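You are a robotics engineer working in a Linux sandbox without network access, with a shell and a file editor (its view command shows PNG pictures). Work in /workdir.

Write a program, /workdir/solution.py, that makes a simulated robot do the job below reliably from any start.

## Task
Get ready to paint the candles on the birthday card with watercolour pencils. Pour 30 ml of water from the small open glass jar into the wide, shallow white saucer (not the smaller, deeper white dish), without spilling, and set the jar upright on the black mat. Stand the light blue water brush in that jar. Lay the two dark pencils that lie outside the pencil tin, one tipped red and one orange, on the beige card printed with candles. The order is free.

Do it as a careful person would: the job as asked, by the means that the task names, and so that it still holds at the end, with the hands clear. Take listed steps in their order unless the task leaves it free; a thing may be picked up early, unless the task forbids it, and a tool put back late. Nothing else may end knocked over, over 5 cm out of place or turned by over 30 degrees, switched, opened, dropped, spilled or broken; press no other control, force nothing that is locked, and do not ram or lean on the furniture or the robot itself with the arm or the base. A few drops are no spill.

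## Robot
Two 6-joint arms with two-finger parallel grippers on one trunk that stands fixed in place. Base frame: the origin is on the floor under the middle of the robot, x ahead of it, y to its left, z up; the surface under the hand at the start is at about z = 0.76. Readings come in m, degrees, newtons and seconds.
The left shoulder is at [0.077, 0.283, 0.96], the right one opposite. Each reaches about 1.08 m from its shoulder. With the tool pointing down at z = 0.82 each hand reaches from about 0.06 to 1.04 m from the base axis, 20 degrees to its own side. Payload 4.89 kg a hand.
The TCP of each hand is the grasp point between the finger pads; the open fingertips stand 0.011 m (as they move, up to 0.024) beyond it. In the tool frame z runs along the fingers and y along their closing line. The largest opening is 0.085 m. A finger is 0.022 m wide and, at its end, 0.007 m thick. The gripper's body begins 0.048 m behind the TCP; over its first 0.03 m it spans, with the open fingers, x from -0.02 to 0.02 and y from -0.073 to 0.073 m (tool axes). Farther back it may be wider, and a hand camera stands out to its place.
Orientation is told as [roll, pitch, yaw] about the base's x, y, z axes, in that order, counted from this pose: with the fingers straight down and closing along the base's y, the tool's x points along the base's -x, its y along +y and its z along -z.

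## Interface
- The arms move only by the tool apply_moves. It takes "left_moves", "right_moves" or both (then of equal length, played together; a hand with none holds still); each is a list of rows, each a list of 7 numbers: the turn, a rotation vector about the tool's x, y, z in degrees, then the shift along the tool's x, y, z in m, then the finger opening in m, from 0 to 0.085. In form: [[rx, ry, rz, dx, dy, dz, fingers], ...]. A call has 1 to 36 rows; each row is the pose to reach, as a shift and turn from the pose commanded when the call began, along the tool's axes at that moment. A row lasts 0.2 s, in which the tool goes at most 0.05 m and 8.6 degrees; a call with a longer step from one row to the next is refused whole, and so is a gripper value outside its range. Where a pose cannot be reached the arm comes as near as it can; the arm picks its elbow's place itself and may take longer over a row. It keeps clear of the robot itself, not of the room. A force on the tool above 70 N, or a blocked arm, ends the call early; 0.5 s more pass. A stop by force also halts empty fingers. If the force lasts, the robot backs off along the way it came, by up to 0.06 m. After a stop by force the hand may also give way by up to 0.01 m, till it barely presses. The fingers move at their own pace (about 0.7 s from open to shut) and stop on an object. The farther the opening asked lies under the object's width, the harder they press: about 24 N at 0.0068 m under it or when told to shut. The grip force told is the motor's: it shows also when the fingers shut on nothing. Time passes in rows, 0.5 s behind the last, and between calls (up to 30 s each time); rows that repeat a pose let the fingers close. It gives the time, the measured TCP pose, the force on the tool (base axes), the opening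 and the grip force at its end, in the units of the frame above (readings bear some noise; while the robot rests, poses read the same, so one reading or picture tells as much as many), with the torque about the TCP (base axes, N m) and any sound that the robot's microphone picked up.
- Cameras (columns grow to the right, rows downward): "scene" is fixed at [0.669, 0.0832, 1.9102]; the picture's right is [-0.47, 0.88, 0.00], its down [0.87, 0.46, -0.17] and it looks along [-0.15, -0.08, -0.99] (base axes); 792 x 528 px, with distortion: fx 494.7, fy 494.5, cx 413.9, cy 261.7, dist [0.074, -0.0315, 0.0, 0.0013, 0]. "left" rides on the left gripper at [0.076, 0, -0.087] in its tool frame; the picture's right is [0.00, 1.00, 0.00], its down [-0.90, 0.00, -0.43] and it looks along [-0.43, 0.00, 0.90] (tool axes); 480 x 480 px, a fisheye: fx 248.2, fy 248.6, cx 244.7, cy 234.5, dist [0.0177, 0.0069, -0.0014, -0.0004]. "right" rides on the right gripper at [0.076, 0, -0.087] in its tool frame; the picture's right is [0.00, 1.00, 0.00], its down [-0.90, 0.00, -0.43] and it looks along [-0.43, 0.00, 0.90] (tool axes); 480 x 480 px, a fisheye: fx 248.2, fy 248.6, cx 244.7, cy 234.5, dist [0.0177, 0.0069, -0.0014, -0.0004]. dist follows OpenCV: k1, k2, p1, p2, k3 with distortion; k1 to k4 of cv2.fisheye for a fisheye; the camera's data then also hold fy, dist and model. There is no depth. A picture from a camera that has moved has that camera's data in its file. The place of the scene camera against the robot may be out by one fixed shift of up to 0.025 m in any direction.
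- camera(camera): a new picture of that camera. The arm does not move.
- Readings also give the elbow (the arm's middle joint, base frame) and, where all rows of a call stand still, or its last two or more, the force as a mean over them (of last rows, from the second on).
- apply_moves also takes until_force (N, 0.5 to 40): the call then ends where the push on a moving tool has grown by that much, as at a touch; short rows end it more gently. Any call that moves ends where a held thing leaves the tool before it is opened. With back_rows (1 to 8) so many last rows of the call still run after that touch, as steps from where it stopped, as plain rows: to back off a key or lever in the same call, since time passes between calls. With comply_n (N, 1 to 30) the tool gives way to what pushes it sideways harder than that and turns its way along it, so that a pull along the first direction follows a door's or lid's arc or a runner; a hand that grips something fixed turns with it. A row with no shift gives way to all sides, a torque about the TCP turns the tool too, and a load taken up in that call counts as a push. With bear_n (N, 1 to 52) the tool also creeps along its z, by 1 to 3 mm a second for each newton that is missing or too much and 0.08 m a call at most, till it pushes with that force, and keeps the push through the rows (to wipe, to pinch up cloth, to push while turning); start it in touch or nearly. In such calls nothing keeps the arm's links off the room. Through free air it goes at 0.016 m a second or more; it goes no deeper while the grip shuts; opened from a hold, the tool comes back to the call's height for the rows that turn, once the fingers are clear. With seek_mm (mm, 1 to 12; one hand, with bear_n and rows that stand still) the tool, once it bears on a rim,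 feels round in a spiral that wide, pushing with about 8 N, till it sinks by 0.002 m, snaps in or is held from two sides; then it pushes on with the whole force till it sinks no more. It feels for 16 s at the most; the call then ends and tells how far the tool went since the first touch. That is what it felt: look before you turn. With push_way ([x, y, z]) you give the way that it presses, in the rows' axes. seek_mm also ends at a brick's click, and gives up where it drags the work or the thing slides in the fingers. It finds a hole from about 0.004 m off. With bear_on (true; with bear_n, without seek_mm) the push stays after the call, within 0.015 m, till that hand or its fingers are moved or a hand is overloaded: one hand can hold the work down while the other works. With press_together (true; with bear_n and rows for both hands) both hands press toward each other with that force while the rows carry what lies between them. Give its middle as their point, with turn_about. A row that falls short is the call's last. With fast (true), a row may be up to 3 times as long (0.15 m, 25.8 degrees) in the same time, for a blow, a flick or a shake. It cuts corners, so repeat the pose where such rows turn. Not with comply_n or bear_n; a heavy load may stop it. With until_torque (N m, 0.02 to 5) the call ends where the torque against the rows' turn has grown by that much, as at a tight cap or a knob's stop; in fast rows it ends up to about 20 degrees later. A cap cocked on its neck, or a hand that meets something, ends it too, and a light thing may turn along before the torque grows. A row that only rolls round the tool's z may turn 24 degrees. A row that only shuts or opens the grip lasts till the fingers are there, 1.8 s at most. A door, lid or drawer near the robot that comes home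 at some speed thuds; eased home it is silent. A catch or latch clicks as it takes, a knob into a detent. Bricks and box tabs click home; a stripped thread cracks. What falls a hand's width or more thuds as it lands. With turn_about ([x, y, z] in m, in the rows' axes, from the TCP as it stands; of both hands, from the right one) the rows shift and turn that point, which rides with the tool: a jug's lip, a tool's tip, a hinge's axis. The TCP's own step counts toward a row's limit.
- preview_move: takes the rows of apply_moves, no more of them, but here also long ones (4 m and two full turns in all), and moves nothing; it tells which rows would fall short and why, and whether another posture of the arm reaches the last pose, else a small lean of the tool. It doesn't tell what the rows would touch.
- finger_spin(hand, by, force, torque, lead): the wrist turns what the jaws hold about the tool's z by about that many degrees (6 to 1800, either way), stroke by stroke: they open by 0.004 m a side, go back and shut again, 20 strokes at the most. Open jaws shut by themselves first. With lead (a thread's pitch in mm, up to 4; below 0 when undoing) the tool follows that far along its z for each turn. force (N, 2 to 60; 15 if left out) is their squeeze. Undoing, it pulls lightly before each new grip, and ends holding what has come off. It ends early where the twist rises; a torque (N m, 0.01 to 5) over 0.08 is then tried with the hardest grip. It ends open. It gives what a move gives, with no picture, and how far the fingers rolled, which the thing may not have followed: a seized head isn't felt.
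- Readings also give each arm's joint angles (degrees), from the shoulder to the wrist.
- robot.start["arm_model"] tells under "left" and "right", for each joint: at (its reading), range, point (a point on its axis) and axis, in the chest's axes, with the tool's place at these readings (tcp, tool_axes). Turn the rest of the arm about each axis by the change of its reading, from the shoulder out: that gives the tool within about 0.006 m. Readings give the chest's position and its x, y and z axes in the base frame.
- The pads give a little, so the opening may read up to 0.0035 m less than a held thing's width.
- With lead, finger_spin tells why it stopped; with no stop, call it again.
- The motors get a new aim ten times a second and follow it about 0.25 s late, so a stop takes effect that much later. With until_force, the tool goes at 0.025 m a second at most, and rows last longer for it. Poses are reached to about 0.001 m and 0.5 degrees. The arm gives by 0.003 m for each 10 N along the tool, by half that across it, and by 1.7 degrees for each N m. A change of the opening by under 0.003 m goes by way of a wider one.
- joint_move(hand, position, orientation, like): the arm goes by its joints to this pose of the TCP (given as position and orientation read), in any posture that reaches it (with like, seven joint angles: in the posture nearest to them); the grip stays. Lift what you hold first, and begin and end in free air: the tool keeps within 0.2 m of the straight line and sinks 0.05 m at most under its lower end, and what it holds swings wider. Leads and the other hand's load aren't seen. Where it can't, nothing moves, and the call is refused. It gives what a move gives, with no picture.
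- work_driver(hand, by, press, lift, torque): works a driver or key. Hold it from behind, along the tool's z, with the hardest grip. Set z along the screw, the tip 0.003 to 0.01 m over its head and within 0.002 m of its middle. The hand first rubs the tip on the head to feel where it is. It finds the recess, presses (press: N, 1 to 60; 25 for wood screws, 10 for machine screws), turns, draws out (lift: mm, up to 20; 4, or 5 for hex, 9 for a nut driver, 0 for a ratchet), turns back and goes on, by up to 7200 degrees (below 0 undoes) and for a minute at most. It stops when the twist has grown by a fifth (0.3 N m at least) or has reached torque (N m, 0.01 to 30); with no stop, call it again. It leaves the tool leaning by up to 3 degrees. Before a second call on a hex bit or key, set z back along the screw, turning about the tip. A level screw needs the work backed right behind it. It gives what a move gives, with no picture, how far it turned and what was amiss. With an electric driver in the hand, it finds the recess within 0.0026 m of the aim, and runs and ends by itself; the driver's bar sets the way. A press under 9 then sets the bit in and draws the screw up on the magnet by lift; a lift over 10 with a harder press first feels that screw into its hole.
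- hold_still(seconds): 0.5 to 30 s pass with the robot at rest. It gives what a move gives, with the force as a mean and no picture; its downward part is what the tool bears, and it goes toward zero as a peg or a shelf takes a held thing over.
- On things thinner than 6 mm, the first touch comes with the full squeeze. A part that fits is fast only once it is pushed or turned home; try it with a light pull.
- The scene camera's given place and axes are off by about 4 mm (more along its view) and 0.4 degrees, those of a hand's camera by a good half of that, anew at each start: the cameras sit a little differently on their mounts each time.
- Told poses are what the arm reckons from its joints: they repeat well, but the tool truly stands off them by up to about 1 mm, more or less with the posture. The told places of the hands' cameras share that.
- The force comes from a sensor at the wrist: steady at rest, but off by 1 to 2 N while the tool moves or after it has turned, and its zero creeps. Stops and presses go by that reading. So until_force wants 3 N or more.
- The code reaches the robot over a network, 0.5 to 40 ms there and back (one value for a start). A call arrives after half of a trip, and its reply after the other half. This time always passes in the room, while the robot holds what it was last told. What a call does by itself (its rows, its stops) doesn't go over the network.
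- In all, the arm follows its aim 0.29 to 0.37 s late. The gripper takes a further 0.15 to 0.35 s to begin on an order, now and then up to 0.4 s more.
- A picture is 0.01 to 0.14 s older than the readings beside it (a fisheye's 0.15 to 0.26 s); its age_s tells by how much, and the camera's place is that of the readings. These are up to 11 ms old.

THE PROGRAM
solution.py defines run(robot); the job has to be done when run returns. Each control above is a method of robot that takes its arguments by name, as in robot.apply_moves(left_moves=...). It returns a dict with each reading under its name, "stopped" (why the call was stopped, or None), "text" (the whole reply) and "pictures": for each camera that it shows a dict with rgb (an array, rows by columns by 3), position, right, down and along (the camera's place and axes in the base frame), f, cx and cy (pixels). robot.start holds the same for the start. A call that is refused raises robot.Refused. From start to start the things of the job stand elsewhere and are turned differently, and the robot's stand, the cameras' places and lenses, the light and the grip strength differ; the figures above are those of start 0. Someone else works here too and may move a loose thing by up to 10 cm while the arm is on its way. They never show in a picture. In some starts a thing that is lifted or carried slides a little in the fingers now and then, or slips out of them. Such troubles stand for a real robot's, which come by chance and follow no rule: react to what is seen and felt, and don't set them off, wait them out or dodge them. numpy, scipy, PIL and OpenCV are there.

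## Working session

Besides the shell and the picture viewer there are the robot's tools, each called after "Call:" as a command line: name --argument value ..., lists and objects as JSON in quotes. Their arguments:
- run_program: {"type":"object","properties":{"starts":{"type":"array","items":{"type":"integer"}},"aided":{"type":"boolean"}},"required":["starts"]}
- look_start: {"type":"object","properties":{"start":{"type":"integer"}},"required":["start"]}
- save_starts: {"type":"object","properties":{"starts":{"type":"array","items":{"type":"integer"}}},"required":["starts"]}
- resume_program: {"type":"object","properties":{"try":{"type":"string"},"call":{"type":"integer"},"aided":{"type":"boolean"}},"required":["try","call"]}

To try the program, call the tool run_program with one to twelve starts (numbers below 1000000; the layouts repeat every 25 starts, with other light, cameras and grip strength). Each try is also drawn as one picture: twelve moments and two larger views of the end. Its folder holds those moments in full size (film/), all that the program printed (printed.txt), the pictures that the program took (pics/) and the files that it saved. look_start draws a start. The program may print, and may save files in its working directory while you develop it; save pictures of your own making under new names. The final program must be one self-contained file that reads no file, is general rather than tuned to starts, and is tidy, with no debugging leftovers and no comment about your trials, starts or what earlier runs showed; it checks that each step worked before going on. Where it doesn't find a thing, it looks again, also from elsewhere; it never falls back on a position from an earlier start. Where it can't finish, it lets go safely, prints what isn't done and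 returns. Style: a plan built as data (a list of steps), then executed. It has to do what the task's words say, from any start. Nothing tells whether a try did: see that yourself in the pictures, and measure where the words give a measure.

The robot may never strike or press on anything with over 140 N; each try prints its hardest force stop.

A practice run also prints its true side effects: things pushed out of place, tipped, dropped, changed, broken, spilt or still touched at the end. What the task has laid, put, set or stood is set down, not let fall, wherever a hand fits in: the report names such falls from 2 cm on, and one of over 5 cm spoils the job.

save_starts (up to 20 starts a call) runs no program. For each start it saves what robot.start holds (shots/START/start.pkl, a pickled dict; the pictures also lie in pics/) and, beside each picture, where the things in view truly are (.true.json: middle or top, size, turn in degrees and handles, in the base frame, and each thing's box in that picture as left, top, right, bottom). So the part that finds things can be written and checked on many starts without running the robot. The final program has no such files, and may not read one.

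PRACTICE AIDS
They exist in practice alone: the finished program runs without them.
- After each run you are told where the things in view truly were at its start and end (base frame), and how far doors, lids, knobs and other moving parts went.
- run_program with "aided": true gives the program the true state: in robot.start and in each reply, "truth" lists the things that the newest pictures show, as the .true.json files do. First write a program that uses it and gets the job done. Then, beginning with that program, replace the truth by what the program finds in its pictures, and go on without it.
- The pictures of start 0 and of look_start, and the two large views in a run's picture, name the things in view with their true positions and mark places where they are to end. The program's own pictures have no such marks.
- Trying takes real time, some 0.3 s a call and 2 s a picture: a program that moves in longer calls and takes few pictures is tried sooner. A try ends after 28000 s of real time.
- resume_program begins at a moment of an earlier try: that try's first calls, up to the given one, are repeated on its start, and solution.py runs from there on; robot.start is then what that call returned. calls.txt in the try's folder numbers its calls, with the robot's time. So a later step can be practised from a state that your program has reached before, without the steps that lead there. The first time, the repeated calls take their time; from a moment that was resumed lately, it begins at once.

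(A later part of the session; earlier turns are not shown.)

View /workdir/v/jars.png

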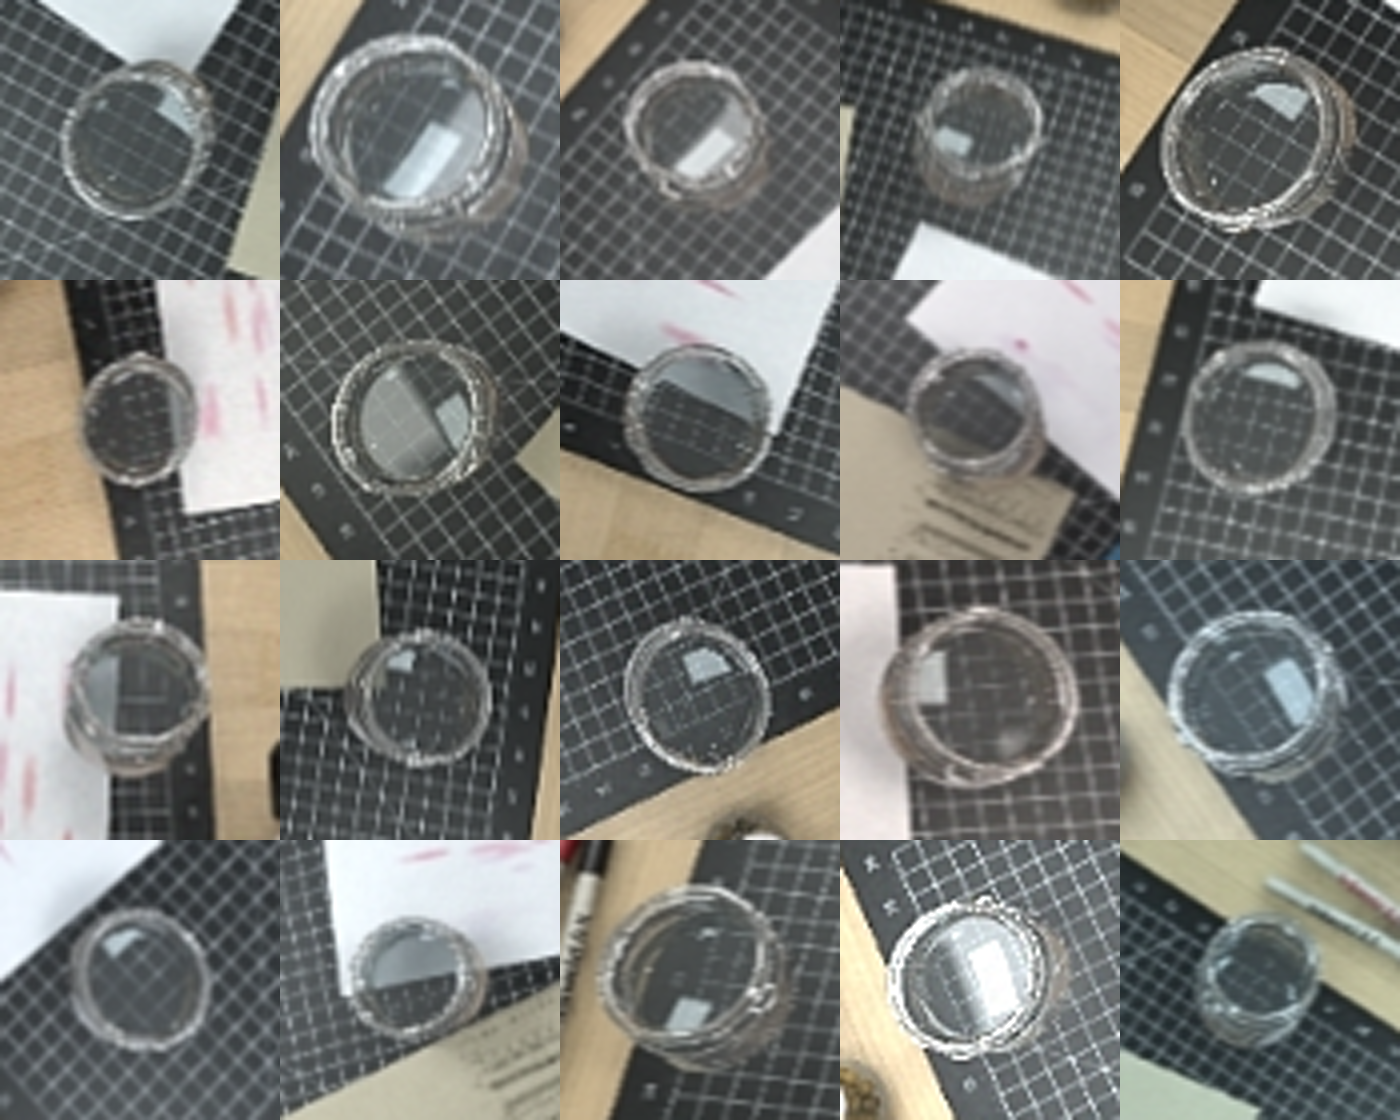

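```bash
cd /workdir; cat > dev/base.py <<'EOF'
import pickle
import numpy as np, cv2
from scipy.spatial.transform import Rotation as Rot
R0=np.diag([-1.,1.,-1.])
def rot(axis,deg):
    a=np.eye(3)['xyz'.index(axis)] if isinstance(axis,str) else np.asarray(axis,float)
    return Rot.from_rotvec(a/np.linalg.norm(a)*np.radians(deg)).as_matrix()
def ori(yaw=0,pitch=0): return rot('z',yaw)@rot('y',pitch)@R0
class Bot:
    def __init__(s,robot):
        s.r=robot; s.last=robot.start; s.cmd={h:s.pose(h) for h in('left','right')}
        s.grip={h:0.085 for h in('left','right')}; s.n=0; s.truth={}; s.note(robot.start)
    def note(s,rep):
        if 'left_position' in rep: s.last=rep
        tr=rep.get('truth')
        if tr:
            for t in (tr['things'] if isinstance(tr,dict) and 'things' in tr else tr): s.truth[t['name']]=t
        return rep
    def pose(s,h):
        return np.array(s.last[h+'_position']),Rot.from_euler('xyz',s.last[h+'_orientation'],degrees=True).as_matrix()@R0
    def rows(s,h,poses,**kw):
        for i in range(0,len(poses),36):
            p0,Q=s.cmd[h]; ch=poses[i:i+36]
            rows=[[*np.degrees(Rot.from_matrix(Q.T@R).as_rotvec()),*(Q.T@(p-p0)),g] for p,R,g in ch]
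            rep=s.note(s.r.apply_moves(**{h+'_moves':np.array(rows).tolist()},**kw))
            s.grip[h]=ch[-1][2]
            if rep['stopped']:
                print('stopped',rep['stopped']); s.cmd[h]=s.pose(h); return rep
            s.cmd[h]=ch[-1][:2]
        return rep
    def go(s,h,p=None,R=None,g=None,v=0.045,w=8,ease=False,**kw):
        p0,Q=s.cmd[h]
        p=p0 if p is None else np.array(p,float); R=Q if R is None else R; g=s.grip[h] if g is None else g
        rv=Rot.from_matrix(R@Q.T).as_rotvec()
        n=max(1,int(np.ceil((1.6 if ease else 1)*max(np.linalg.norm(p-p0)/v,np.degrees(np.linalg.norm(rv))/w))))
        u=np.arange(1,n+1)/n
        if ease: u=(1-np.cos(np.pi*u))/2
        return s.rows(h,[(p0+(p-p0)*t,Rot.from_rotvec(rv*t).as_matrix()@Q,g) for t in u],**kw)
    def snap(s,cam,name):
        rep=s.note(s.r.camera(camera=cam)); 
        pickle.dump(rep,open(f'{s.n:03d}_{name}.pkl','wb')); s.n+=1
        return rep
EOF
cat > dev/e1.py <<'EOF'
def run(robot):
    print(type(robot.start.get('truth')), str(robot.start.get('truth'))[:600])
    b=Bot(robot); h='right'
    J=np.array(b.truth['water jar']['centre']); S=np.array(b.truth['mixing saucer']['centre']); B=np.array(b.truth['water brush']['centre'])
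    r=b.go(h,J+[0,0,0.15]); print(r.keys()); print(r['text'][:1500]); print(r['pictures'].keys())
    r=b.snap(h,'jar_hi'); print(r.keys()); print(r['text'][:300])
    b.go(h,J+[0,0,0.06]); b.snap(h,'jar_lo')
    b.go(h,J+[0.06,0,0.07]); b.snap(h,'jar_top')
    b.go(h,J+[-0.04,0,0.07],ori(0,-40));b.snap(h,'jar_ob')
    b.go(h,J+[-0.06,0,0.025],ori(0,-70));b.snap(h,'jar_side')
    b.go(h,J+[-0.04,-0.04,0.07],ori(60,-60))
    b.go(h,J+[-0.03,-0.052,0.025],ori(60,-70));b.snap(h,'jar_side2')
    b.go(h,J+[-0.03,-0.052,0.15],ori(60,-70))
    b.go(h,B+[0,0,0.15],ori(0,0));b.snap(h,'brush_hi')
    b.go(h,B+[0.03,0,0.05],ori(0,0));b.snap(h,'brush_lo')
    b.go(h,S+[0.0,0,0.15],ori(0,0))
    b.go(h,S+[0.03,0,0.06],ori(0,0));b.snap(h,'sau')
    b.go(h,S+[-0.06,0,0.04],ori(0,-60));b.snap(h,'sau_side')
    b.go(h,S+[-0.06,0,0.2],ori(0,0))
    for i in range(3):
        r=robot.hold_still(seconds=2); print(r['right_force'],r['right_wrist_torque'])
    print(r['text'])
    print(robot.preview_move(right_moves=[[0,0,0,-1,0,0,0.08]]))
EOF
cat dev/base.py dev/e1.py > solution.py
```

```text
(no output)
```

Call:
run_program --starts '[0]' --aided true

```text
start 0: the program ran to its end; ended at 34 s after 28 calls; force stops 0; side effects: none; picture: runs/002_start0/film.png
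truly, at the start (base frame, m): water jar middle [0.925, -0.035, 0.788], turned 70.0 degrees; mixing saucer middle [0.675, -0.29, 0.768], turned -90.0 degrees; craft mat top [0.838, 0.137, 0.762], turned -90.0 degrees; water brush middle [0.712, 0.072, 0.769], turned -91.0 degrees; scarlet pencil middle [0.397, 0.289, 0.763], turned -60.0 degrees; birthday card middle [0.85, 0.085, 0.763], its own corners [[0.731, 0.133, 0.763], [0.757, -0.004, 0.763], [0.969, 0.036, 0.763], [0.943, 0.173, 0.763]], 100% lying open; orange pencil middle [0.403, -0.167, 0.763], turned -86.0 degrees; lemon pencil middle [0.738, 0.364, 0.769], turned -119.0 degrees; yellow pencil middle [0.745, 0.359, 0.769], turned -119.0 degrees; cherry pencil middle [0.767, 0.347, 0.769], turned -119.0 degrees; magenta pencil middle [0.774, 0.343, 0.769], turned -119.0 degrees; crimson pencil middle [0.781, 0.34, 0.769], turned -119.0 degrees; violet pencil middle [0.788, 0.334, 0.769], turned -119.0 degrees; indigo pencil middle [0.795, 0.331, 0.769], turned -119.0 degrees; cobalt pencil middle [0.804, 0.329, 0.769], turned -119.0 degrees; navy pencil middle [0.81, 0.323, 0.769], turned -119.0 degrees
truly, at the end (base frame, m): water jar middle [0.925, -0.035, 0.788], turned 70.0 degrees; mixing saucer middle [0.677, -0.289, 0.768], turned -94.0 degrees; craft mat top [0.838, 0.137, 0.762], turned -90.0 degrees; water brush middle [0.712, 0.072, 0.769], turned -91.0 degrees; scarlet pencil middle [0.397, 0.289, 0.763], turned -60.0 degrees; birthday card middle [0.85, 0.085, 0.763], its own corners [[0.731, 0.133, 0.763], [0.757, -0.004, 0.763], [0.969, 0.036, 0.763], [0.943, 0.173, 0.763]], 100% lying open; orange pencil middle [0.403, -0.167, 0.763], turned -86.0 degrees; sponge middle [0.658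, -0.425, 0.776]; brush cap middle [0.65, -0.157, 0.768], turned 10.0 degrees; lemon pencil middle [0.738, 0.364, 0.769], turned -119.0 degrees; yellow pencil middle [0.745, 0.359, 0.769], turned -119.0 degrees; cherry pencil middle [0.767, 0.347, 0.769], turned -119.0 degrees; magenta pencil middle [0.774, 0.343, 0.769], turned -119.0 degrees; crimson pencil middle [0.781, 0.34, 0.769], turned -119.0 degrees; violet pencil middle [0.788, 0.334, 0.769], turned -119.0 degrees; indigo pencil middle [0.795, 0.331, 0.769], turned -119.0 degrees
truly, parts that move: heat tool switch slides from 0 (shut) to 12 (open) mm: 0 at the start, 0 to 0 on the way, 0 at the end
truth': [{'name': 'water jar', 'centre': [0.925, -0.035, 0.788], 'size': [0.074, 0.084, 0.052], 'yaw': 70.0, 'tilt': 0, 'foot_top_z': [0.762, 0.815]}, {'name': 'mixing saucer', 'centre': [0.677, -0.289, 0.768], 'size': [0.116, 0.116, 0.017], 'yaw': -94.0, 'tilt': 0, 'foot_top_z': [0.759, 0.777]}, {'name': 'craft mat', 'top': [0.838, 0.137, 0.762], 'size': [0.66, 0.42], 'yaw': -90.0}, {'name': 'water brush', 'centre': [0.712, 0.072, 0.769], 'size': [0.012, 0.016, 0.155], 'yaw': -91.0, 'tilt': 90, 'foot_top_z': [0.762, 0.775]}, {'name': 'scarlet pencil', 'centre': [0.397, 0.289, 0.763], 'size': [0.171, 0.008, 0.008], 'yaw': -60.0, 'tilt': 0, 'foot_top_z': [0.759, 0.767]}, {'name': 'birthday card', 'centre': [0.85, 0.085, 0.763], 'corners': [[0.969, 0.036, 0.763], [0.943, 0.173, 0.763], [0.731, 0.133, 0.763], [0.757, -0.004, 0.763]], 'top_z': 0.763, 'own_corners': [[0.731, 0.133, 0.763], [0.757, -0.004, 0.763], [0.969, 0.036, 0.763], [0.943, 0.173, 0.763]], 'lies_open': 1.0}, {'name': 'orange pencil', 'centre': [0.403, -0.167, 0.763], 'size': [0.172, 0.008, 0.008], 'yaw': -86.0, 'tilt': 0, 'foot_top_z': [0.759, 0.767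]}, {'name': 'sponge', 'centre': [0.658, -0.425, 0.776], 'corners': [[0.708, -0.404, 0.788], [0.619, -0.387, 0.763], [0.608, -0.446, 0.763], [0.696, -0.463, 0.776]], 'top_z': 0.791}, {'name': 'brush cap', 'centre': [0.65, -0.157, 0.768], 'size': [0.016, 0.013, 0.045], 'yaw': 10.0, 'tilt': 91, 'foot_top_z': [0.758, 0.778]}, {'name': 'lemon pencil', 'centre': [0.738, 0.364, 0.769], 'size': [0.174, 0.008, 0.008], 'yaw': -119.0, 'tilt': 0, 'foot_top_z': [0.765, 0.772]}, {'name': 'yellow pencil', 'centre': [0.745, 0.359, 0.769], 'size': [0.173, 0.008, 0.008], 'yaw': -119.0, 'tilt': 0, 'foot_top_z': [0.765, 0.772]}, {'name': 'cherry pencil', 'centre': [0.767, 0.347, 0.769], 'size': [0.172, 0.008, 0.008], 'yaw': -119.0, 'tilt': 0, 'foot_top_z': [0.765, 0.772]}, {'name': 'magenta pencil', 'centre': [0.774, 0.343, 0.769], 'size': [0.171, 0.008, 0.008], 'yaw': -119.0, 'tilt': 0, 'foot_top_z': [0.765, 0.772]}, {'name': 'crimson pencil', 'centre': [0.781, 0.34, 0.769], 'size': [0.173, 0.008, 0.008], 'yaw': -119.0, 'tilt': 0, 'foot_top_z': [0.765, 0.772]}, {'name': 'violet pencil', 'centre': [0.788, 0.334, 0.769], 'size': [0.17, 0.008, 0.008], 'yaw': -119.0, 'tilt': 0, 'foot_top_z': [0.765, 0.772]}, {'name': 'indigo pencil', 'centre': [0.795, 0.331, 0.769], 'size': [0.17, 0.008, 0.008], 'yaw': -119.0, 'tilt': 0, 'foot_top_z': [0.765, 0.772]}], 'pictures': {}}
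```

```bash
cd /workdir; ls runs/002_start0 runs/002_start0/pics; cut -c1-700 runs/002_start0/printed.txt | head -70; cat > dev/mont.py <<'EOF'
import sys,glob,pickle,cv2,numpy as np
def mont(ims,out,cols=3,labels=None):
    h=max(i.shape[0] for i in ims);w=max(i.shape[1] for i in ims)
    rows=-(-len(ims)//cols);M=np.zeros((rows*h,cols*w,3),np.uint8)
    for k,i in enumerate(ims):
        if i.ndim==2: i=np.dstack([i]*3)
        y,x=k//cols*h,k%cols*w;M[y:y+i.shape[0],x:x+i.shape[1]]=np.clip(i,0,255)
        if labels: cv2.putText(M,str(labels[k]),(x+4,y+14),0,0.45,(255,255,0),1)
    cv2.imwrite(out,M[...,::-1])
if __name__=='__main__':
    fs=sys.argv[1:]
    ims=[list(pickle.load(open(f,'rb'))['pictures'].values())[0]['rgb'] for f in fs]
    mont(ims,'/workdir/v/m.png',3,[f.split('/')[-1] for f in fs])
EOF
python3 dev/mont.py runs/002_start0/00[1-9]*.pkl
```

```text
runs/002_start0:
000_jar_hi.pkl
001_jar_lo.pkl
002_jar_top.pkl
003_jar_ob.pkl
004_jar_side.pkl
005_jar_side2.pkl
006_brush_hi.pkl
007_brush_lo.pkl
008_sau.pkl
009_sau_side.pkl
calls.txt
film
film.png
pics
printed.txt
solution.py

runs/002_start0/pics:
000_left.json
000_left.png
000_right.json
000_right.png
000_scene.json
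000_scene.png
002_right.json
002_right.png
004_right.json
004_right.png
006_right.json
006_right.png
009_right.json
009_right.png
011_right.json
011_right.png
015_right.json
015_right.png
018_right.json
018_right.png
021_right.json
021_right.png
024_right.json
024_right.png
027_right.json
027_right.png
<class 'list'> [{'name': 'water jar', 'centre': [0.925, -0.035, 0.788], 'size': [0.074, 0.084, 0.052], 'yaw': 70.0, 'tilt': 0, 'foot_top_z': [0.762, 0.815]}, {'name': 'mixing saucer', 'centre': [0.675, -0.29, 0.768], 'size': [0.116, 0.116, 0.017], 'yaw': -90.0, 'tilt': 0, 'foot_top_z': [0.759, 0.777]}, {'name': 'craft mat', 'top': [0.838, 0.137, 0.762], 'size': [0.66, 0.42], 'yaw': -90.0}, {'name': 'water brush', 'centre': [0.712, 0.072, 0.769], 'size': [0.012, 0.016, 0.155], 'yaw': -91.0, 'tilt': 90, 'foot_top_z': [0.762, 0.775]}, {'name': 'scarlet pencil', 'centre': [0.397, 0.289, 0.763], 'size': [0.171, 0
dict_keys(['stopped', 'text', 't', 'left_position', 'left_orientation', 'left_force', 'left_wrist_torque', 'left_finger_gap', 'left_grasp_force', 'left_joint angles', 'left_elbow', 'right_position', 'right_orientation', 'right_force', 'right_wrist_torque', 'right_finger_gap', 'right_grasp_force', 'right_joint angles', 'right_elbow', 'right hand out of reach, approached as far as the arm can', "right joints allow a turn about the tool's z of", 'chest position', 'chest axes', 'truth', 'pictures'])
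t: 2.6
left_position: [0.6865, 0.3627, 1.0713]
left_orientation: [0.0, 0.0, 0.0]
left_force: [-0.1, -0.1, -0.5]
left_wrist_torque: [0.02, -0.02, 0.02]
left_finger_gap: 0.0853
left_grasp_force: 0.0
left_joint angles: [-7.1, 17.2, 0.0, 80.5, 97.7, 90.0, -7.1]
left_elbow: [0.186, 0.4288, 1.3661]
right_position: [0.8757, -0.0594, 0.9572]
right_orientation: [0.0, -0.1, 0.0]
right_force: [-0.5, 0.2, -0.6]
right_wrist_torque: [-0.03, -0.08, -0.01]
right_finger_gap: 0.0853
right_grasp_force: 0.1
right_joint angles: [15.2, 72.1, 0.0, 1.8, 74.0, 90.0, 15.2]
right_elbow: [0.449, -0.307, 1.09]
right hand out of reach, approached as far as the arm can: row 9 (row 9: joint 3 at its end (1 is at the shoulder); short by 0.017 m and 0.0 degrees)
right joints allow a turn about the tool's z of: [160.0, -190.0]
chest position: [0.0004, 0.0001, 0.96]
chest axes: [[1.0, 0.0001, -0.0002], [-0.0001, 1.0, 0.0], [0.0002, 0.0, 1.0]]
dict_keys([])
dict_keys(['stopped', 'text', 'taken', 'truth', 'pictures'])
taken
stopped stopped in row 4 (right hand): the arm was blocked (forearm on something outside); the commanded pose is now the measured one
[-0.6, -0.1, 0.1] [0.02, -0.08, 0.0]
[-0.5, -0.1, 0.2] [0.02, -0.05, 0.02]
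[-0.4, 0.0, 0.1] [0.0, -0.05, 0.01]
t: 34.0
left_position: [0.6863, 0.3631, 1.0713]
left_orientation: [0.0, 0.0, 0.0]
left_force: [0.0, -0.3, -0.2]
left_mean force: [0.03, -0.11, -0.18]
left_wrist_torque: [0.04, -0.01, 0.02]
left_finger_gap: 0.0853
left_grasp_force: 0.1
left_joint angles: [-7.1, 17.2, 0.0, 80.5, 97.7, 90.0, -7.1]
left_elbow: [0.186, 0.4288, 1.3661]
right_position: [0.615, -0.2904, 0.9677]
right_orientation: [0.0, 0.0, 0.1]
right_force: [-0.4, 0.0, 0.1]
right_mean force: [-0.49, 0.01, 0.06]
right_wrist_torque: [0.0, -0.05, 0.01]
right_finger_gap: 0.0853
right_grasp_force: 0.0
right_joint angles: [-0.4, 13.3, 0.0, 101.4, 114.8, 90.0, -0.6]
right_elbow: [0.1582, -0.4139, 1.3738]
chest position: [-0.0001, 0.0001, 0.96]
chest axes: [[1.0, 0.0, 0.0], [0.0, 1.0, 0.0], [0.0, 0.0, 1.0]]
hardest press of base, trunk or arm so far: 47 N
stops so far: 1
{'stopped': None, 'text': 'right hand would fall short: row 1 (row 1: joint 3 at its end (1 is at the shoulder); short by 0.676 m and 0.0 degrees; no clear posture reaches the last pose from here)', 'right hand would fall short': 'row 1 (row 1: joint 3 at its end (1 is at the shoulder); short by 0.676 m and 0.0 degrees; no clear posture reaches the last pose from here)', 'truth': [{'name': 'water jar', 'centre': [0.925, -0.035, 0.788], 'size': [0.074, 0.084, 0.052], 'yaw': 70.0, 'tilt': 0, 'foot_top_z': [0.762, 0.815]}, {'name': 'mixing saucer', 'centre': [0.677, -0.289, 0.768], 'size': [0.116, 0.116, 0.017], 'yaw': -94.0, 'tilt': 0, 'foot_top_z': [0.759, 0.777]}, {'name': 'craft mat', 'top'
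```

View /workdir/v/m.png

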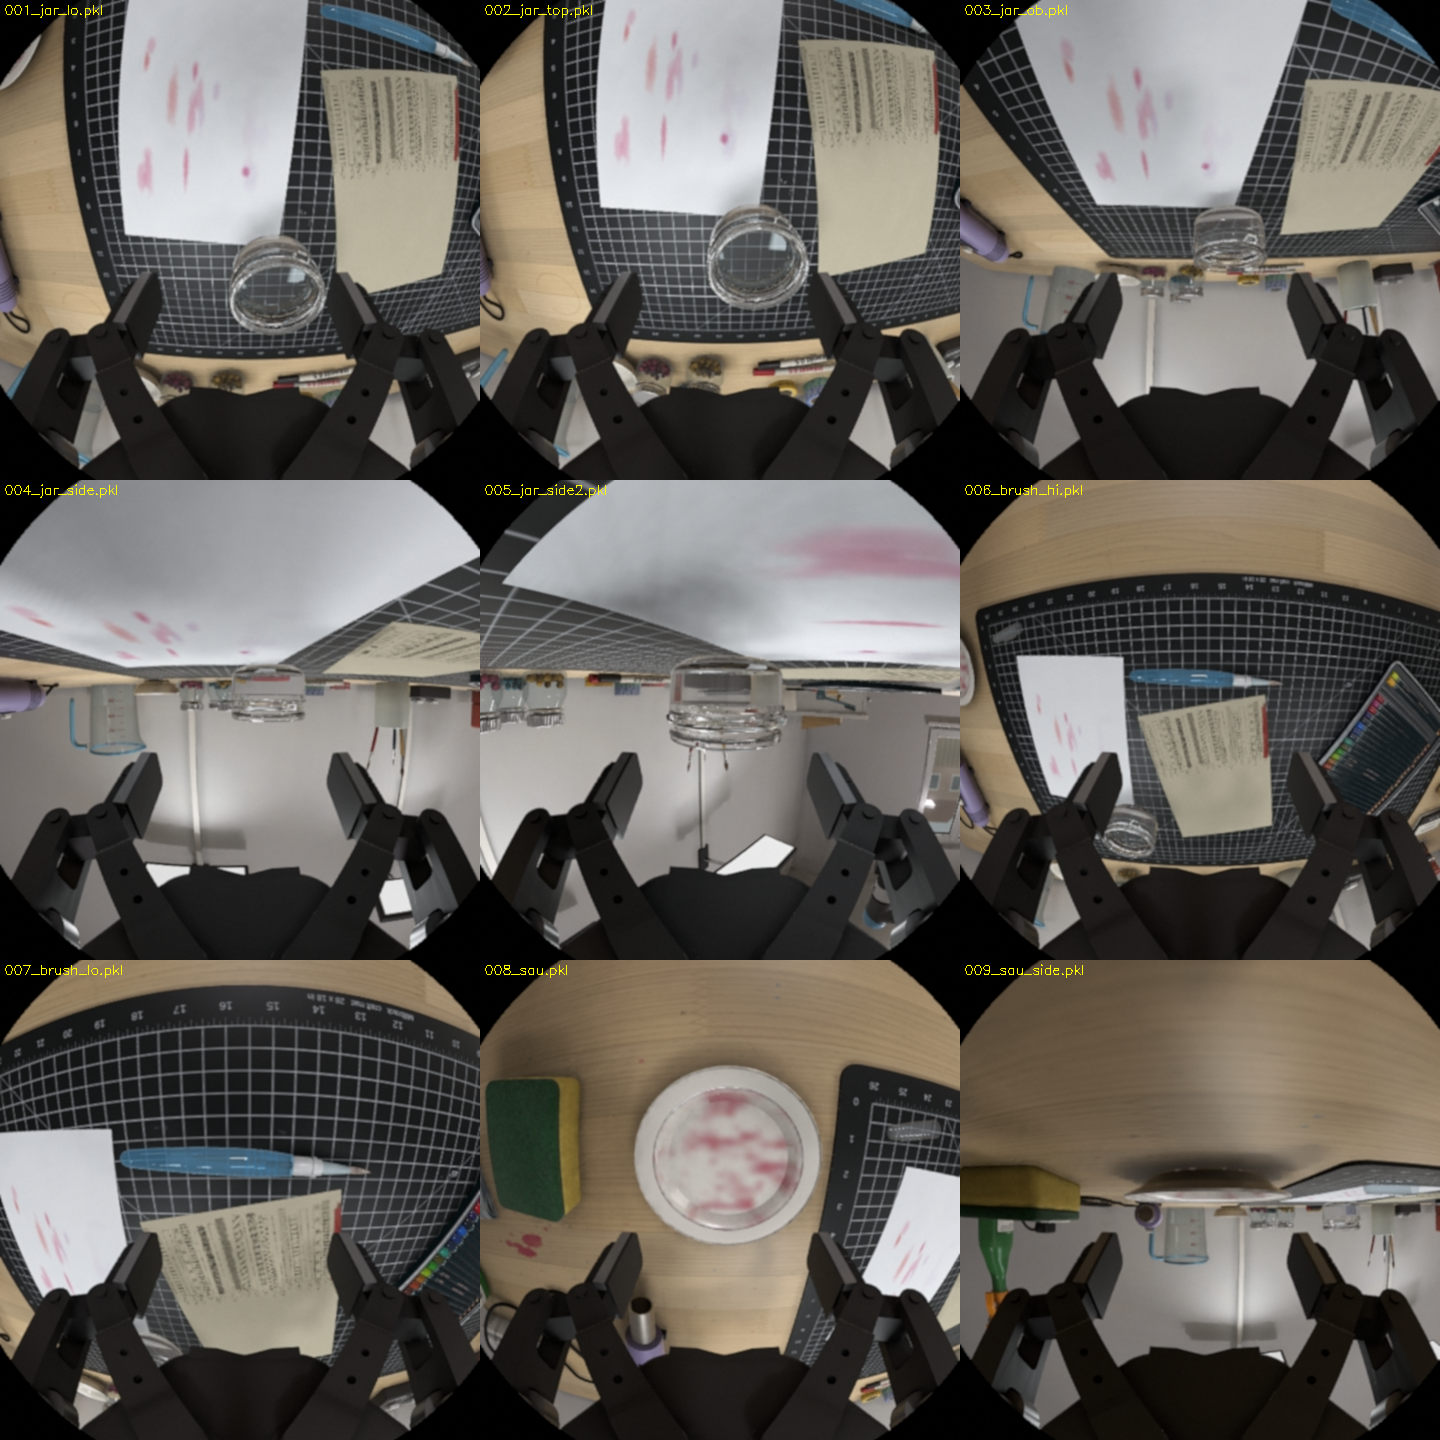

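```bash
cd /workdir; python3 -c "
import pickle,cv2,sys
sys.path.insert(0,'dev')
from mont import mont
def L(n): 
    p=pickle.load(open('runs/002_start0/'+n+'.pkl','rb'))['pictures']['right'];print(p['position'],p['along']);return p['rgb']
def z(n,c,s,flip=False):
    im=cv2.resize(cv2.getRectSubPix(L(n),(s,s),c),(700,700),interpolation=cv2.INTER_CUBIC)
    return im[::-1,::-1] if flip else im
mont([z('005_jar_side2',(248,225),140,1),z('002_jar_top',(278,258),130),z('003_jar_ob',(270,240),100,1),z('008_sau',(248,195),210)],'v/m.png',2)
"; cat runs/002_start0/calls.txt | head -8 | cut -c1-200
```

```text
[ 0.8414 -0.1778  0.7831] [0.4967 0.8621 0.1003]
[ 0.8225 -0.0596  0.9579] [ 0.4344  0.0028 -0.9007]
[ 0.6847 -0.0594  0.8877] [ 9.115e-01  7.000e-04 -4.114e-01]
[ 0.6281 -0.2894  0.914 ] [ 4.265e-01 -6.000e-04 -9.045e-01]
1 2.6 s apply_moves
2 2.6 s camera
3 3.7 s apply_moves
4 3.8 s camera
5 4.8 s apply_moves
6 4.9 s camera
7 6.8 s apply_moves
8 6.9 s camera
```

View /workdir/v/m.png

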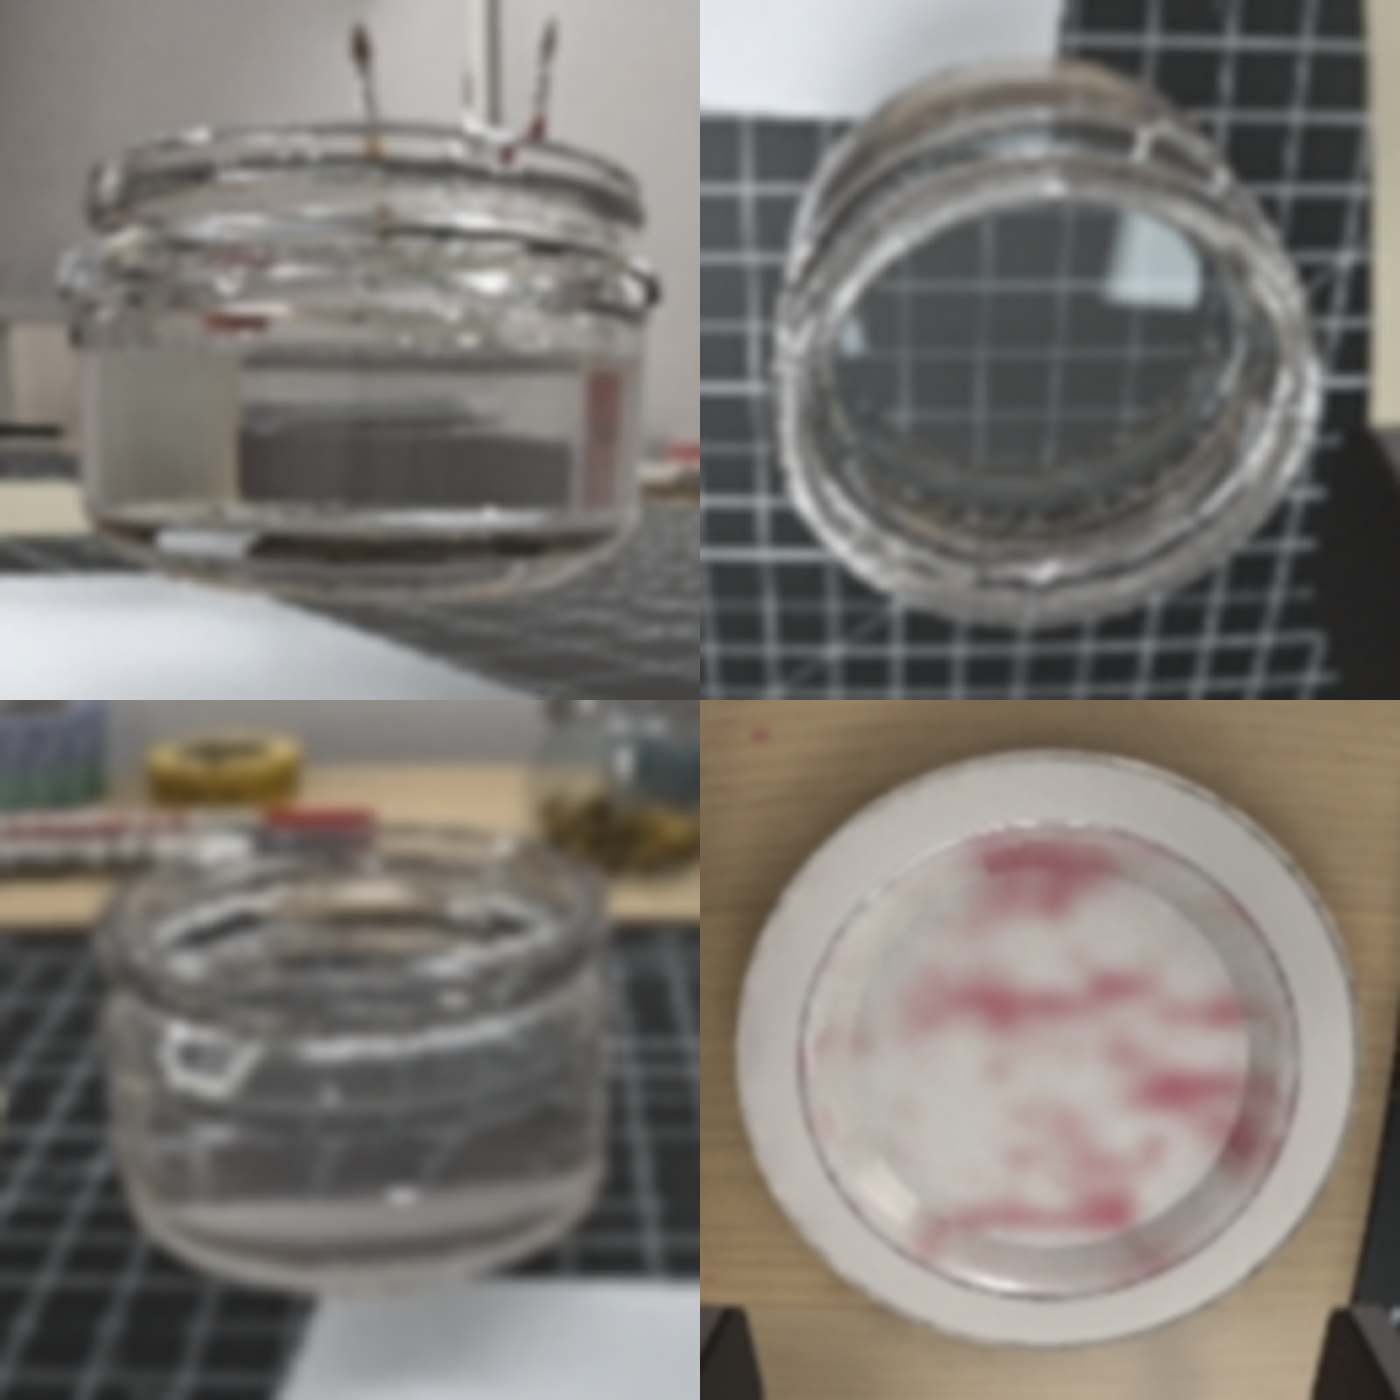

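```bash
cd /workdir; cat >> dev/base.py <<'EOF'
def log(*a):
    with open('log.txt','a') as f: print(*a,file=f)
EOF
cat > dev/e2.py <<'EOF'
def run(robot):
    b=Bot(robot); h='right'
    J=np.array(b.truth['water jar']['centre']); J[2]=0.762
    def W(tag,n=1,s=3):
        for i in range(n):
            r=robot.hold_still(seconds=s); log(tag,r['t'],r['right_mean force'],r['left_mean force'],r['right_wrist_torque'])
    b.go(h,J+[0,0,0.10],ori(5))
    W('empty',12,3); W('e30',3,30); W('e.5',6,0.5)
    for yaw in (5,60):
        b.go(h,J+[0,0,0.10]); b.go(h,R=ori(yaw))
        for z in (0.06,0.052,0.045,0.035,0.022):
            b.go(h,J+[0,0,z],v=0.02)
            r=b.go(h,g=0.06); log(yaw,z,r['right_finger_gap'],r['right_grasp_force'],r['right_force'])
            if z==0.035: b.snap(h,'held')
            b.go(h,g=0.085)
    b.go(h,J+[0,0,0.03]); W('around',3)
    r=b.go(h,g=0.0); log(r['text'])
    b.go(h,J+[0,0,0.05],v=0.01); W('lifted',4)
    for k in range(2):
        b.go(h,R=ori(60,10),w=2); W('tilt10',2)
        b.go(h,R=ori(60,0),w=2); W('tilt0',2)
    b.go(h,J+[-0.05,0,0.05],v=0.01); W('shift',2)
    b.go(h,J+[0,0,0.05],v=0.01); W('back',2)
    b.go(h,J+[0,0,0.03],v=0.01); b.go(h,g=0.085); W('released',3)
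    b.go(h,J+[0,0,0.13])
EOF
cat dev/base.py dev/e2.py > solution.py
```

```text
(no output)
```

Call:
run_program --starts '[8]' --aided true

```text
start 8: the program ran to its end; ended at 278 s after 92 calls; force stops 0; side effects: none; picture: runs/003_start8/film.png
truly, at the start (base frame, m): water jar middle [0.72, -0.001, 0.789], turned -175.0 degrees; mixing saucer middle [0.504, -0.298, 0.768], turned 178.0 degrees; craft mat top [0.738, 0.138, 0.762], turned -90.0 degrees; water brush middle [0.612, 0.073, 0.769], turned -96.0 degrees; scarlet pencil middle [0.375, 0.459, 0.763], turned -24.0 degrees; birthday card middle [0.75, 0.085, 0.763], its own corners [[0.631, 0.134, 0.763], [0.657, -0.004, 0.763], [0.869, 0.036, 0.763], [0.843, 0.173, 0.763]], 100% lying open; orange pencil middle [0.398, -0.165, 0.763], turned -178.0 degrees; brush cap middle [0.55, -0.157, 0.768], turned 10.0 degrees; magenta pencil middle [0.674, 0.343, 0.769], turned -119.0 degrees; cherry pencil middle [0.667, 0.347, 0.769], turned -119.0 degrees; crimson pencil middle [0.681, 0.34, 0.769], turned -119.0 degrees; violet pencil middle [0.688, 0.335, 0.769], turned -119.0 degrees; indigo pencil middle [0.695, 0.331, 0.769], turned -119.0 degrees; yellow pencil middle [0.645, 0.36, 0.769], turned -119.0 degrees; cobalt pencil middle [0.704, 0.329, 0.769], turned -119.0 degrees; lemon pencil middle [0.638, 0.364, 0.769], turned -119.0 degrees
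truly, at the end (base frame, m): water jar middle [0.724, 0.0, 0.789], turned -176.0 degrees; mixing saucer middle [0.504, -0.298, 0.768], turned 178.0 degrees; craft mat top [0.738, 0.138, 0.762], turned -90.0 degrees; water brush middle [0.612, 0.073, 0.769], turned -96.0 degrees; scarlet pencil middle [0.375, 0.459, 0.763], turned -24.0 degrees; birthday card middle [0.75, 0.085, 0.763], its own corners [[0.631, 0.133, 0.763], [0.657, -0.004, 0.763], [0.869, 0.036, 0.763], [0.843, 0.174, 0.763]], 100% lying open; orange pencil middle [0.398, -0.165, 0.763], turned -178.0 degrees; scrap paper middle [0.691, -0.091, 0.763], its own corners [[0.59, -0.012, 0.763], [0.577, -0.151, 0.763], [0.792, -0.171, 0.763], [0.805, -0.032, 0.763]], 100% lying open; craft mat middle [0.739, 0.138, 0.761], turned -90.0 degrees; brush cap middle [0.55, -0.157, 0.768], turned 10.0 degrees; graphite pencil middle [0.805, 0.274, 0.769], turned -119.0 degrees; white pencil middle [0.798, 0.278, 0.769], turned -119.0 degrees; black pencil middle [0.791, 0.282, 0.769], turned -119.0 degrees; charcoal pencil middle [0.784, 0.286, 0.769], turned -119.0 degrees; lid middle [1.015, -0.085, 0.81], turned -90.0 degrees; peat pencil middle [0.776, 0.29, 0.769], turned -119.0 degrees
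```

```bash
cd /workdir; cat $(ls -d runs/* | tail -1)/log.txt
```

```text
empty 5.8 [0.22, -0.64, 0.39] [0.09, 0.01, 0.03] [0.06, 0.05, -0.02]
empty 9.3 [0.24, -0.4, 0.4] [0.58, -0.08, -0.1] [0.07, 0.03, -0.02]
empty 12.9 [0.11, -0.55, 0.33] [0.69, -0.34, 0.08] [0.09, -0.02, -0.02]
empty 16.4 [0.16, -0.37, 0.25] [0.97, -0.5, 0.11] [0.0, 0.0, -0.01]
empty 19.9 [0.16, -0.31, 0.08] [1.07, -0.3, 0.19] [0.08, -0.01, -0.02]
empty 23.5 [0.13, -0.26, 0.0] [1.05, -0.17, -0.13] [0.01, -0.01, -0.01]
empty 27.0 [0.34, -0.19, 0.2] [0.9, -0.09, -0.31] [0.0, 0.05, -0.01]
empty 30.5 [0.39, -0.1, 0.1] [0.82, -0.09, -0.36] [0.02, 0.01, -0.01]
empty 34.1 [0.14, -0.02, -0.02] [0.73, -0.08, -0.13] [0.06, -0.02, 0.0]
empty 37.6 [-0.08, -0.26, -0.12] [0.42, -0.03, 0.2] [-0.01, -0.03, -0.02]
empty 41.1 [0.0, -0.24, -0.15] [0.49, 0.01, 0.09] [0.08, 0.0, -0.01]
empty 44.6 [0.05, -0.31, -0.11] [0.52, 0.18, 0.31] [0.02, 0.05, -0.01]
e30 75.2 [0.17, -0.25, 0.02] [0.35, 0.24, 0.5] [0.03, 0.07, 0.01]
e30 105.7 [0.37, -0.27, -0.4] [0.28, -0.04, 0.15] [0.06, 0.05, 0.0]
e30 136.2 [0.09, -0.03, -0.2] [-0.12, -0.46, 1.04] [0.0, -0.03, 0.01]
e.5 137.3 [-0.04, -0.14, -0.02] [-0.23, -0.28, 1.85] [0.02, 0.01, 0.01]
e.5 138.3 [-0.03, -0.14, 0.09] [-0.2, -0.22, 1.78] [0.04, -0.05, 0.02]
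e.5 139.3 [-0.08, -0.16, -0.09] [0.03, -0.18, 1.62] [0.06, -0.07, 0.0]
e.5 140.4 [-0.05, -0.12, -0.03] [0.24, -0.27, 1.79] [0.05, -0.04, 0.01]
e.5 141.4 [0.06, -0.06, 0.06] [0.15, -0.34, 1.84] [0.1, -0.04, 0.01]
e.5 142.4 [0.07, -0.18, 0.02] [0.25, -0.2, 1.64] [0.05, -0.03, 0.01]
5 0.06 0.0733 40.8 [-0.1, -0.2, 1.2]
5 0.052 0.0728 40.7 [3.1, 1.2, 7.1]
5 0.045 0.0816 40.7 [-0.2, 0.2, -0.2]
5 0.035 0.0813 40.6 [-0.1, -0.5, 0.6]
5 0.022 0.0808 40.7 [-0.3, -0.3, 1.4]
60 0.06 0.0721 41.0 [-0.7, -1.3, 3.5]
60 0.052 0.0721 40.5 [-1.1, -1.6, 1.8]
60 0.045 0.0728 40.8 [0.2, -1.7, 1.3]
60 0.035 0.0728 40.8 [-1.0, -1.8, 1.4]
60 0.022 0.0724 40.8 [-1.4, -2.0, 2.6]
around 185.4 [-0.79, -1.59, 1.41] [-0.02, -0.34, 0.83] [0.14, -0.21, -0.06]
around 188.9 [-0.94, -1.23, 1.51] [0.04, -0.6, 0.74] [0.11, -0.22, -0.05]
around 192.5 [-0.93, -1.33, 1.56] [0.16, -0.78, 0.42] [0.15, -0.19, -0.06]
t: 194.3
left_position: [0.6572, 0.3144, 1.0883]
left_orientation: [0.0, 0.0, 0.0]
left_force: [0.1, -0.8, 0.6]
left_mean force: [0.19, -0.79, 0.48]
left_wrist_torque: [0.14, 0.02, 0.02]
left_finger_gap: 0.0852
left_grasp_force: 0.0
left_joint angles: [-2.7, 13.8, 0.0, 82.3, 96.2, 90.0, -2.7]
left_elbow: [0.162, 0.418, 1.3728]
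right_position: [0.7198, -0.001, 0.7923]
right_orientation: [-0.1, -0.2, 59.9]
right_force: [-0.8, -1.4, 1.5]
right_mean force: [-0.78, -1.39, 1.61]
right_wrist_torque: [0.16, -0.18, -0.07]
right_finger_gap: 0.0728
right_grasp_force: 40.0
right_joint angles: [22.5, 50.7, 0.0, 69.1, 120.1, 90.0, -37.4]
right_elbow: [0.361, -0.2869, 1.2291]
right joints allow a turn about the tool's z of: [210.0, -130.0]
chest position: [0.0001, 0.0002, 0.96]
chest axes: [[1.0, 0.0, 0.0], [0.0, 1.0, 0.0], [0.0, 0.0, 1.0]]
lifted 199.1 [-1.07, -1.9, -0.42] [0.43, -0.42, 0.23] [0.24, -0.21, -0.06]
lifted 202.6 [-0.95, -1.91, -0.38] [0.61, -0.59, 0.33] [0.19, -0.21, -0.06]
lifted 206.1 [-1.08, -1.83, -0.35] [0.58, -0.74, 0.38] [0.2, -0.25, -0.05]
lifted 209.7 [-1.14, -1.72, -0.22] [0.59, -0.87, 0.23] [0.18, -0.18, -0.06]
tilt10 214.8 [-1.0, -1.58, -1.32] [0.74, -0.9, 0.37] [0.13, -0.26, -0.04]
tilt10 218.3 [-1.18, -1.51, -1.33] [0.43, -1.01, 0.55] [0.2, -0.25, -0.05]
tilt0 223.5 [-0.79, -1.16, -0.68] [0.08, -0.28, 0.7] [0.14, -0.21, -0.05]
tilt0 227.0 [-0.77, -1.15, -0.7] [0.13, -0.26, 0.97] [0.13, -0.16, -0.06]
tilt10 232.2 [-0.61, -1.78, -1.06] [0.02, -0.44, 0.74] [0.22, -0.18, -0.06]
tilt10 235.7 [-0.79, -1.68, -1.08] [-0.04, -0.32, 0.49] [0.21, -0.17, -0.05]
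tilt0 240.9 [-0.93, -1.98, -0.54] [0.29, -0.33, 0.47] [0.25, -0.22, -0.06]
tilt0 244.4 [-0.87, -1.85, -0.39] [0.54, -0.62, 0.6] [0.22, -0.19, -0.06]
shift 250.2 [-0.44, -1.26, 3.88] [0.69, -0.69, -0.16] [0.13, -0.15, -0.06]
shift 253.7 [-0.48, -1.26, 3.91] [0.7, -0.64, 0.14] [0.12, -0.13, -0.06]
back 259.1 [-1.44, -1.49, 4.4] [0.14, -1.01, 0.69] [0.2, -0.27, -0.07]
back 262.6 [-1.38, -1.48, 4.44] [-0.06, -0.77, 0.49] [0.17, -0.23, -0.06]
released 269.4 [-1.07, -1.35, 1.99] [0.28, -0.38, 0.55] [0.18, -0.24, -0.05]
released 272.9 [-1.08, -1.32, 2.0] [0.25, -0.38, 0.43] [0.13, -0.2, -0.05]
released 276.4 [-0.88, -1.37, 1.92] [0.29, -0.5, 0.22] [0.15, -0.18, -0.05]
```

```bash
cd /workdir; ls runs/003_start8/film; tail -22 runs/003_start8/calls.txt; cat runs/003_start8/printed.txt
```

```text
00_0s.png
01_13s.png
02_27s.png
03_41s.png
04_106s.png
05_144s.png
06_160s.png
07_178s.png
08_199s.png
09_224s.png
10_250s.png
11_278s.png
71 218.3 s hold_still
72 220.0 s apply_moves
73 223.5 s hold_still
74 227.0 s hold_still
75 228.7 s apply_moves
76 232.2 s hold_still
77 235.7 s hold_still
78 237.4 s apply_moves
79 240.9 s hold_still
80 244.4 s hold_still
81 246.7 s apply_moves
82 250.2 s hold_still
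83 253.7 s hold_still
84 255.6 s apply_moves
85 259.1 s hold_still
86 262.6 s hold_still
87 263.9 s apply_moves
88 265.9 s apply_moves
89 269.4 s hold_still
90 272.9 s hold_still
91 276.4 s hold_still
92 277.7 s apply_moves
```

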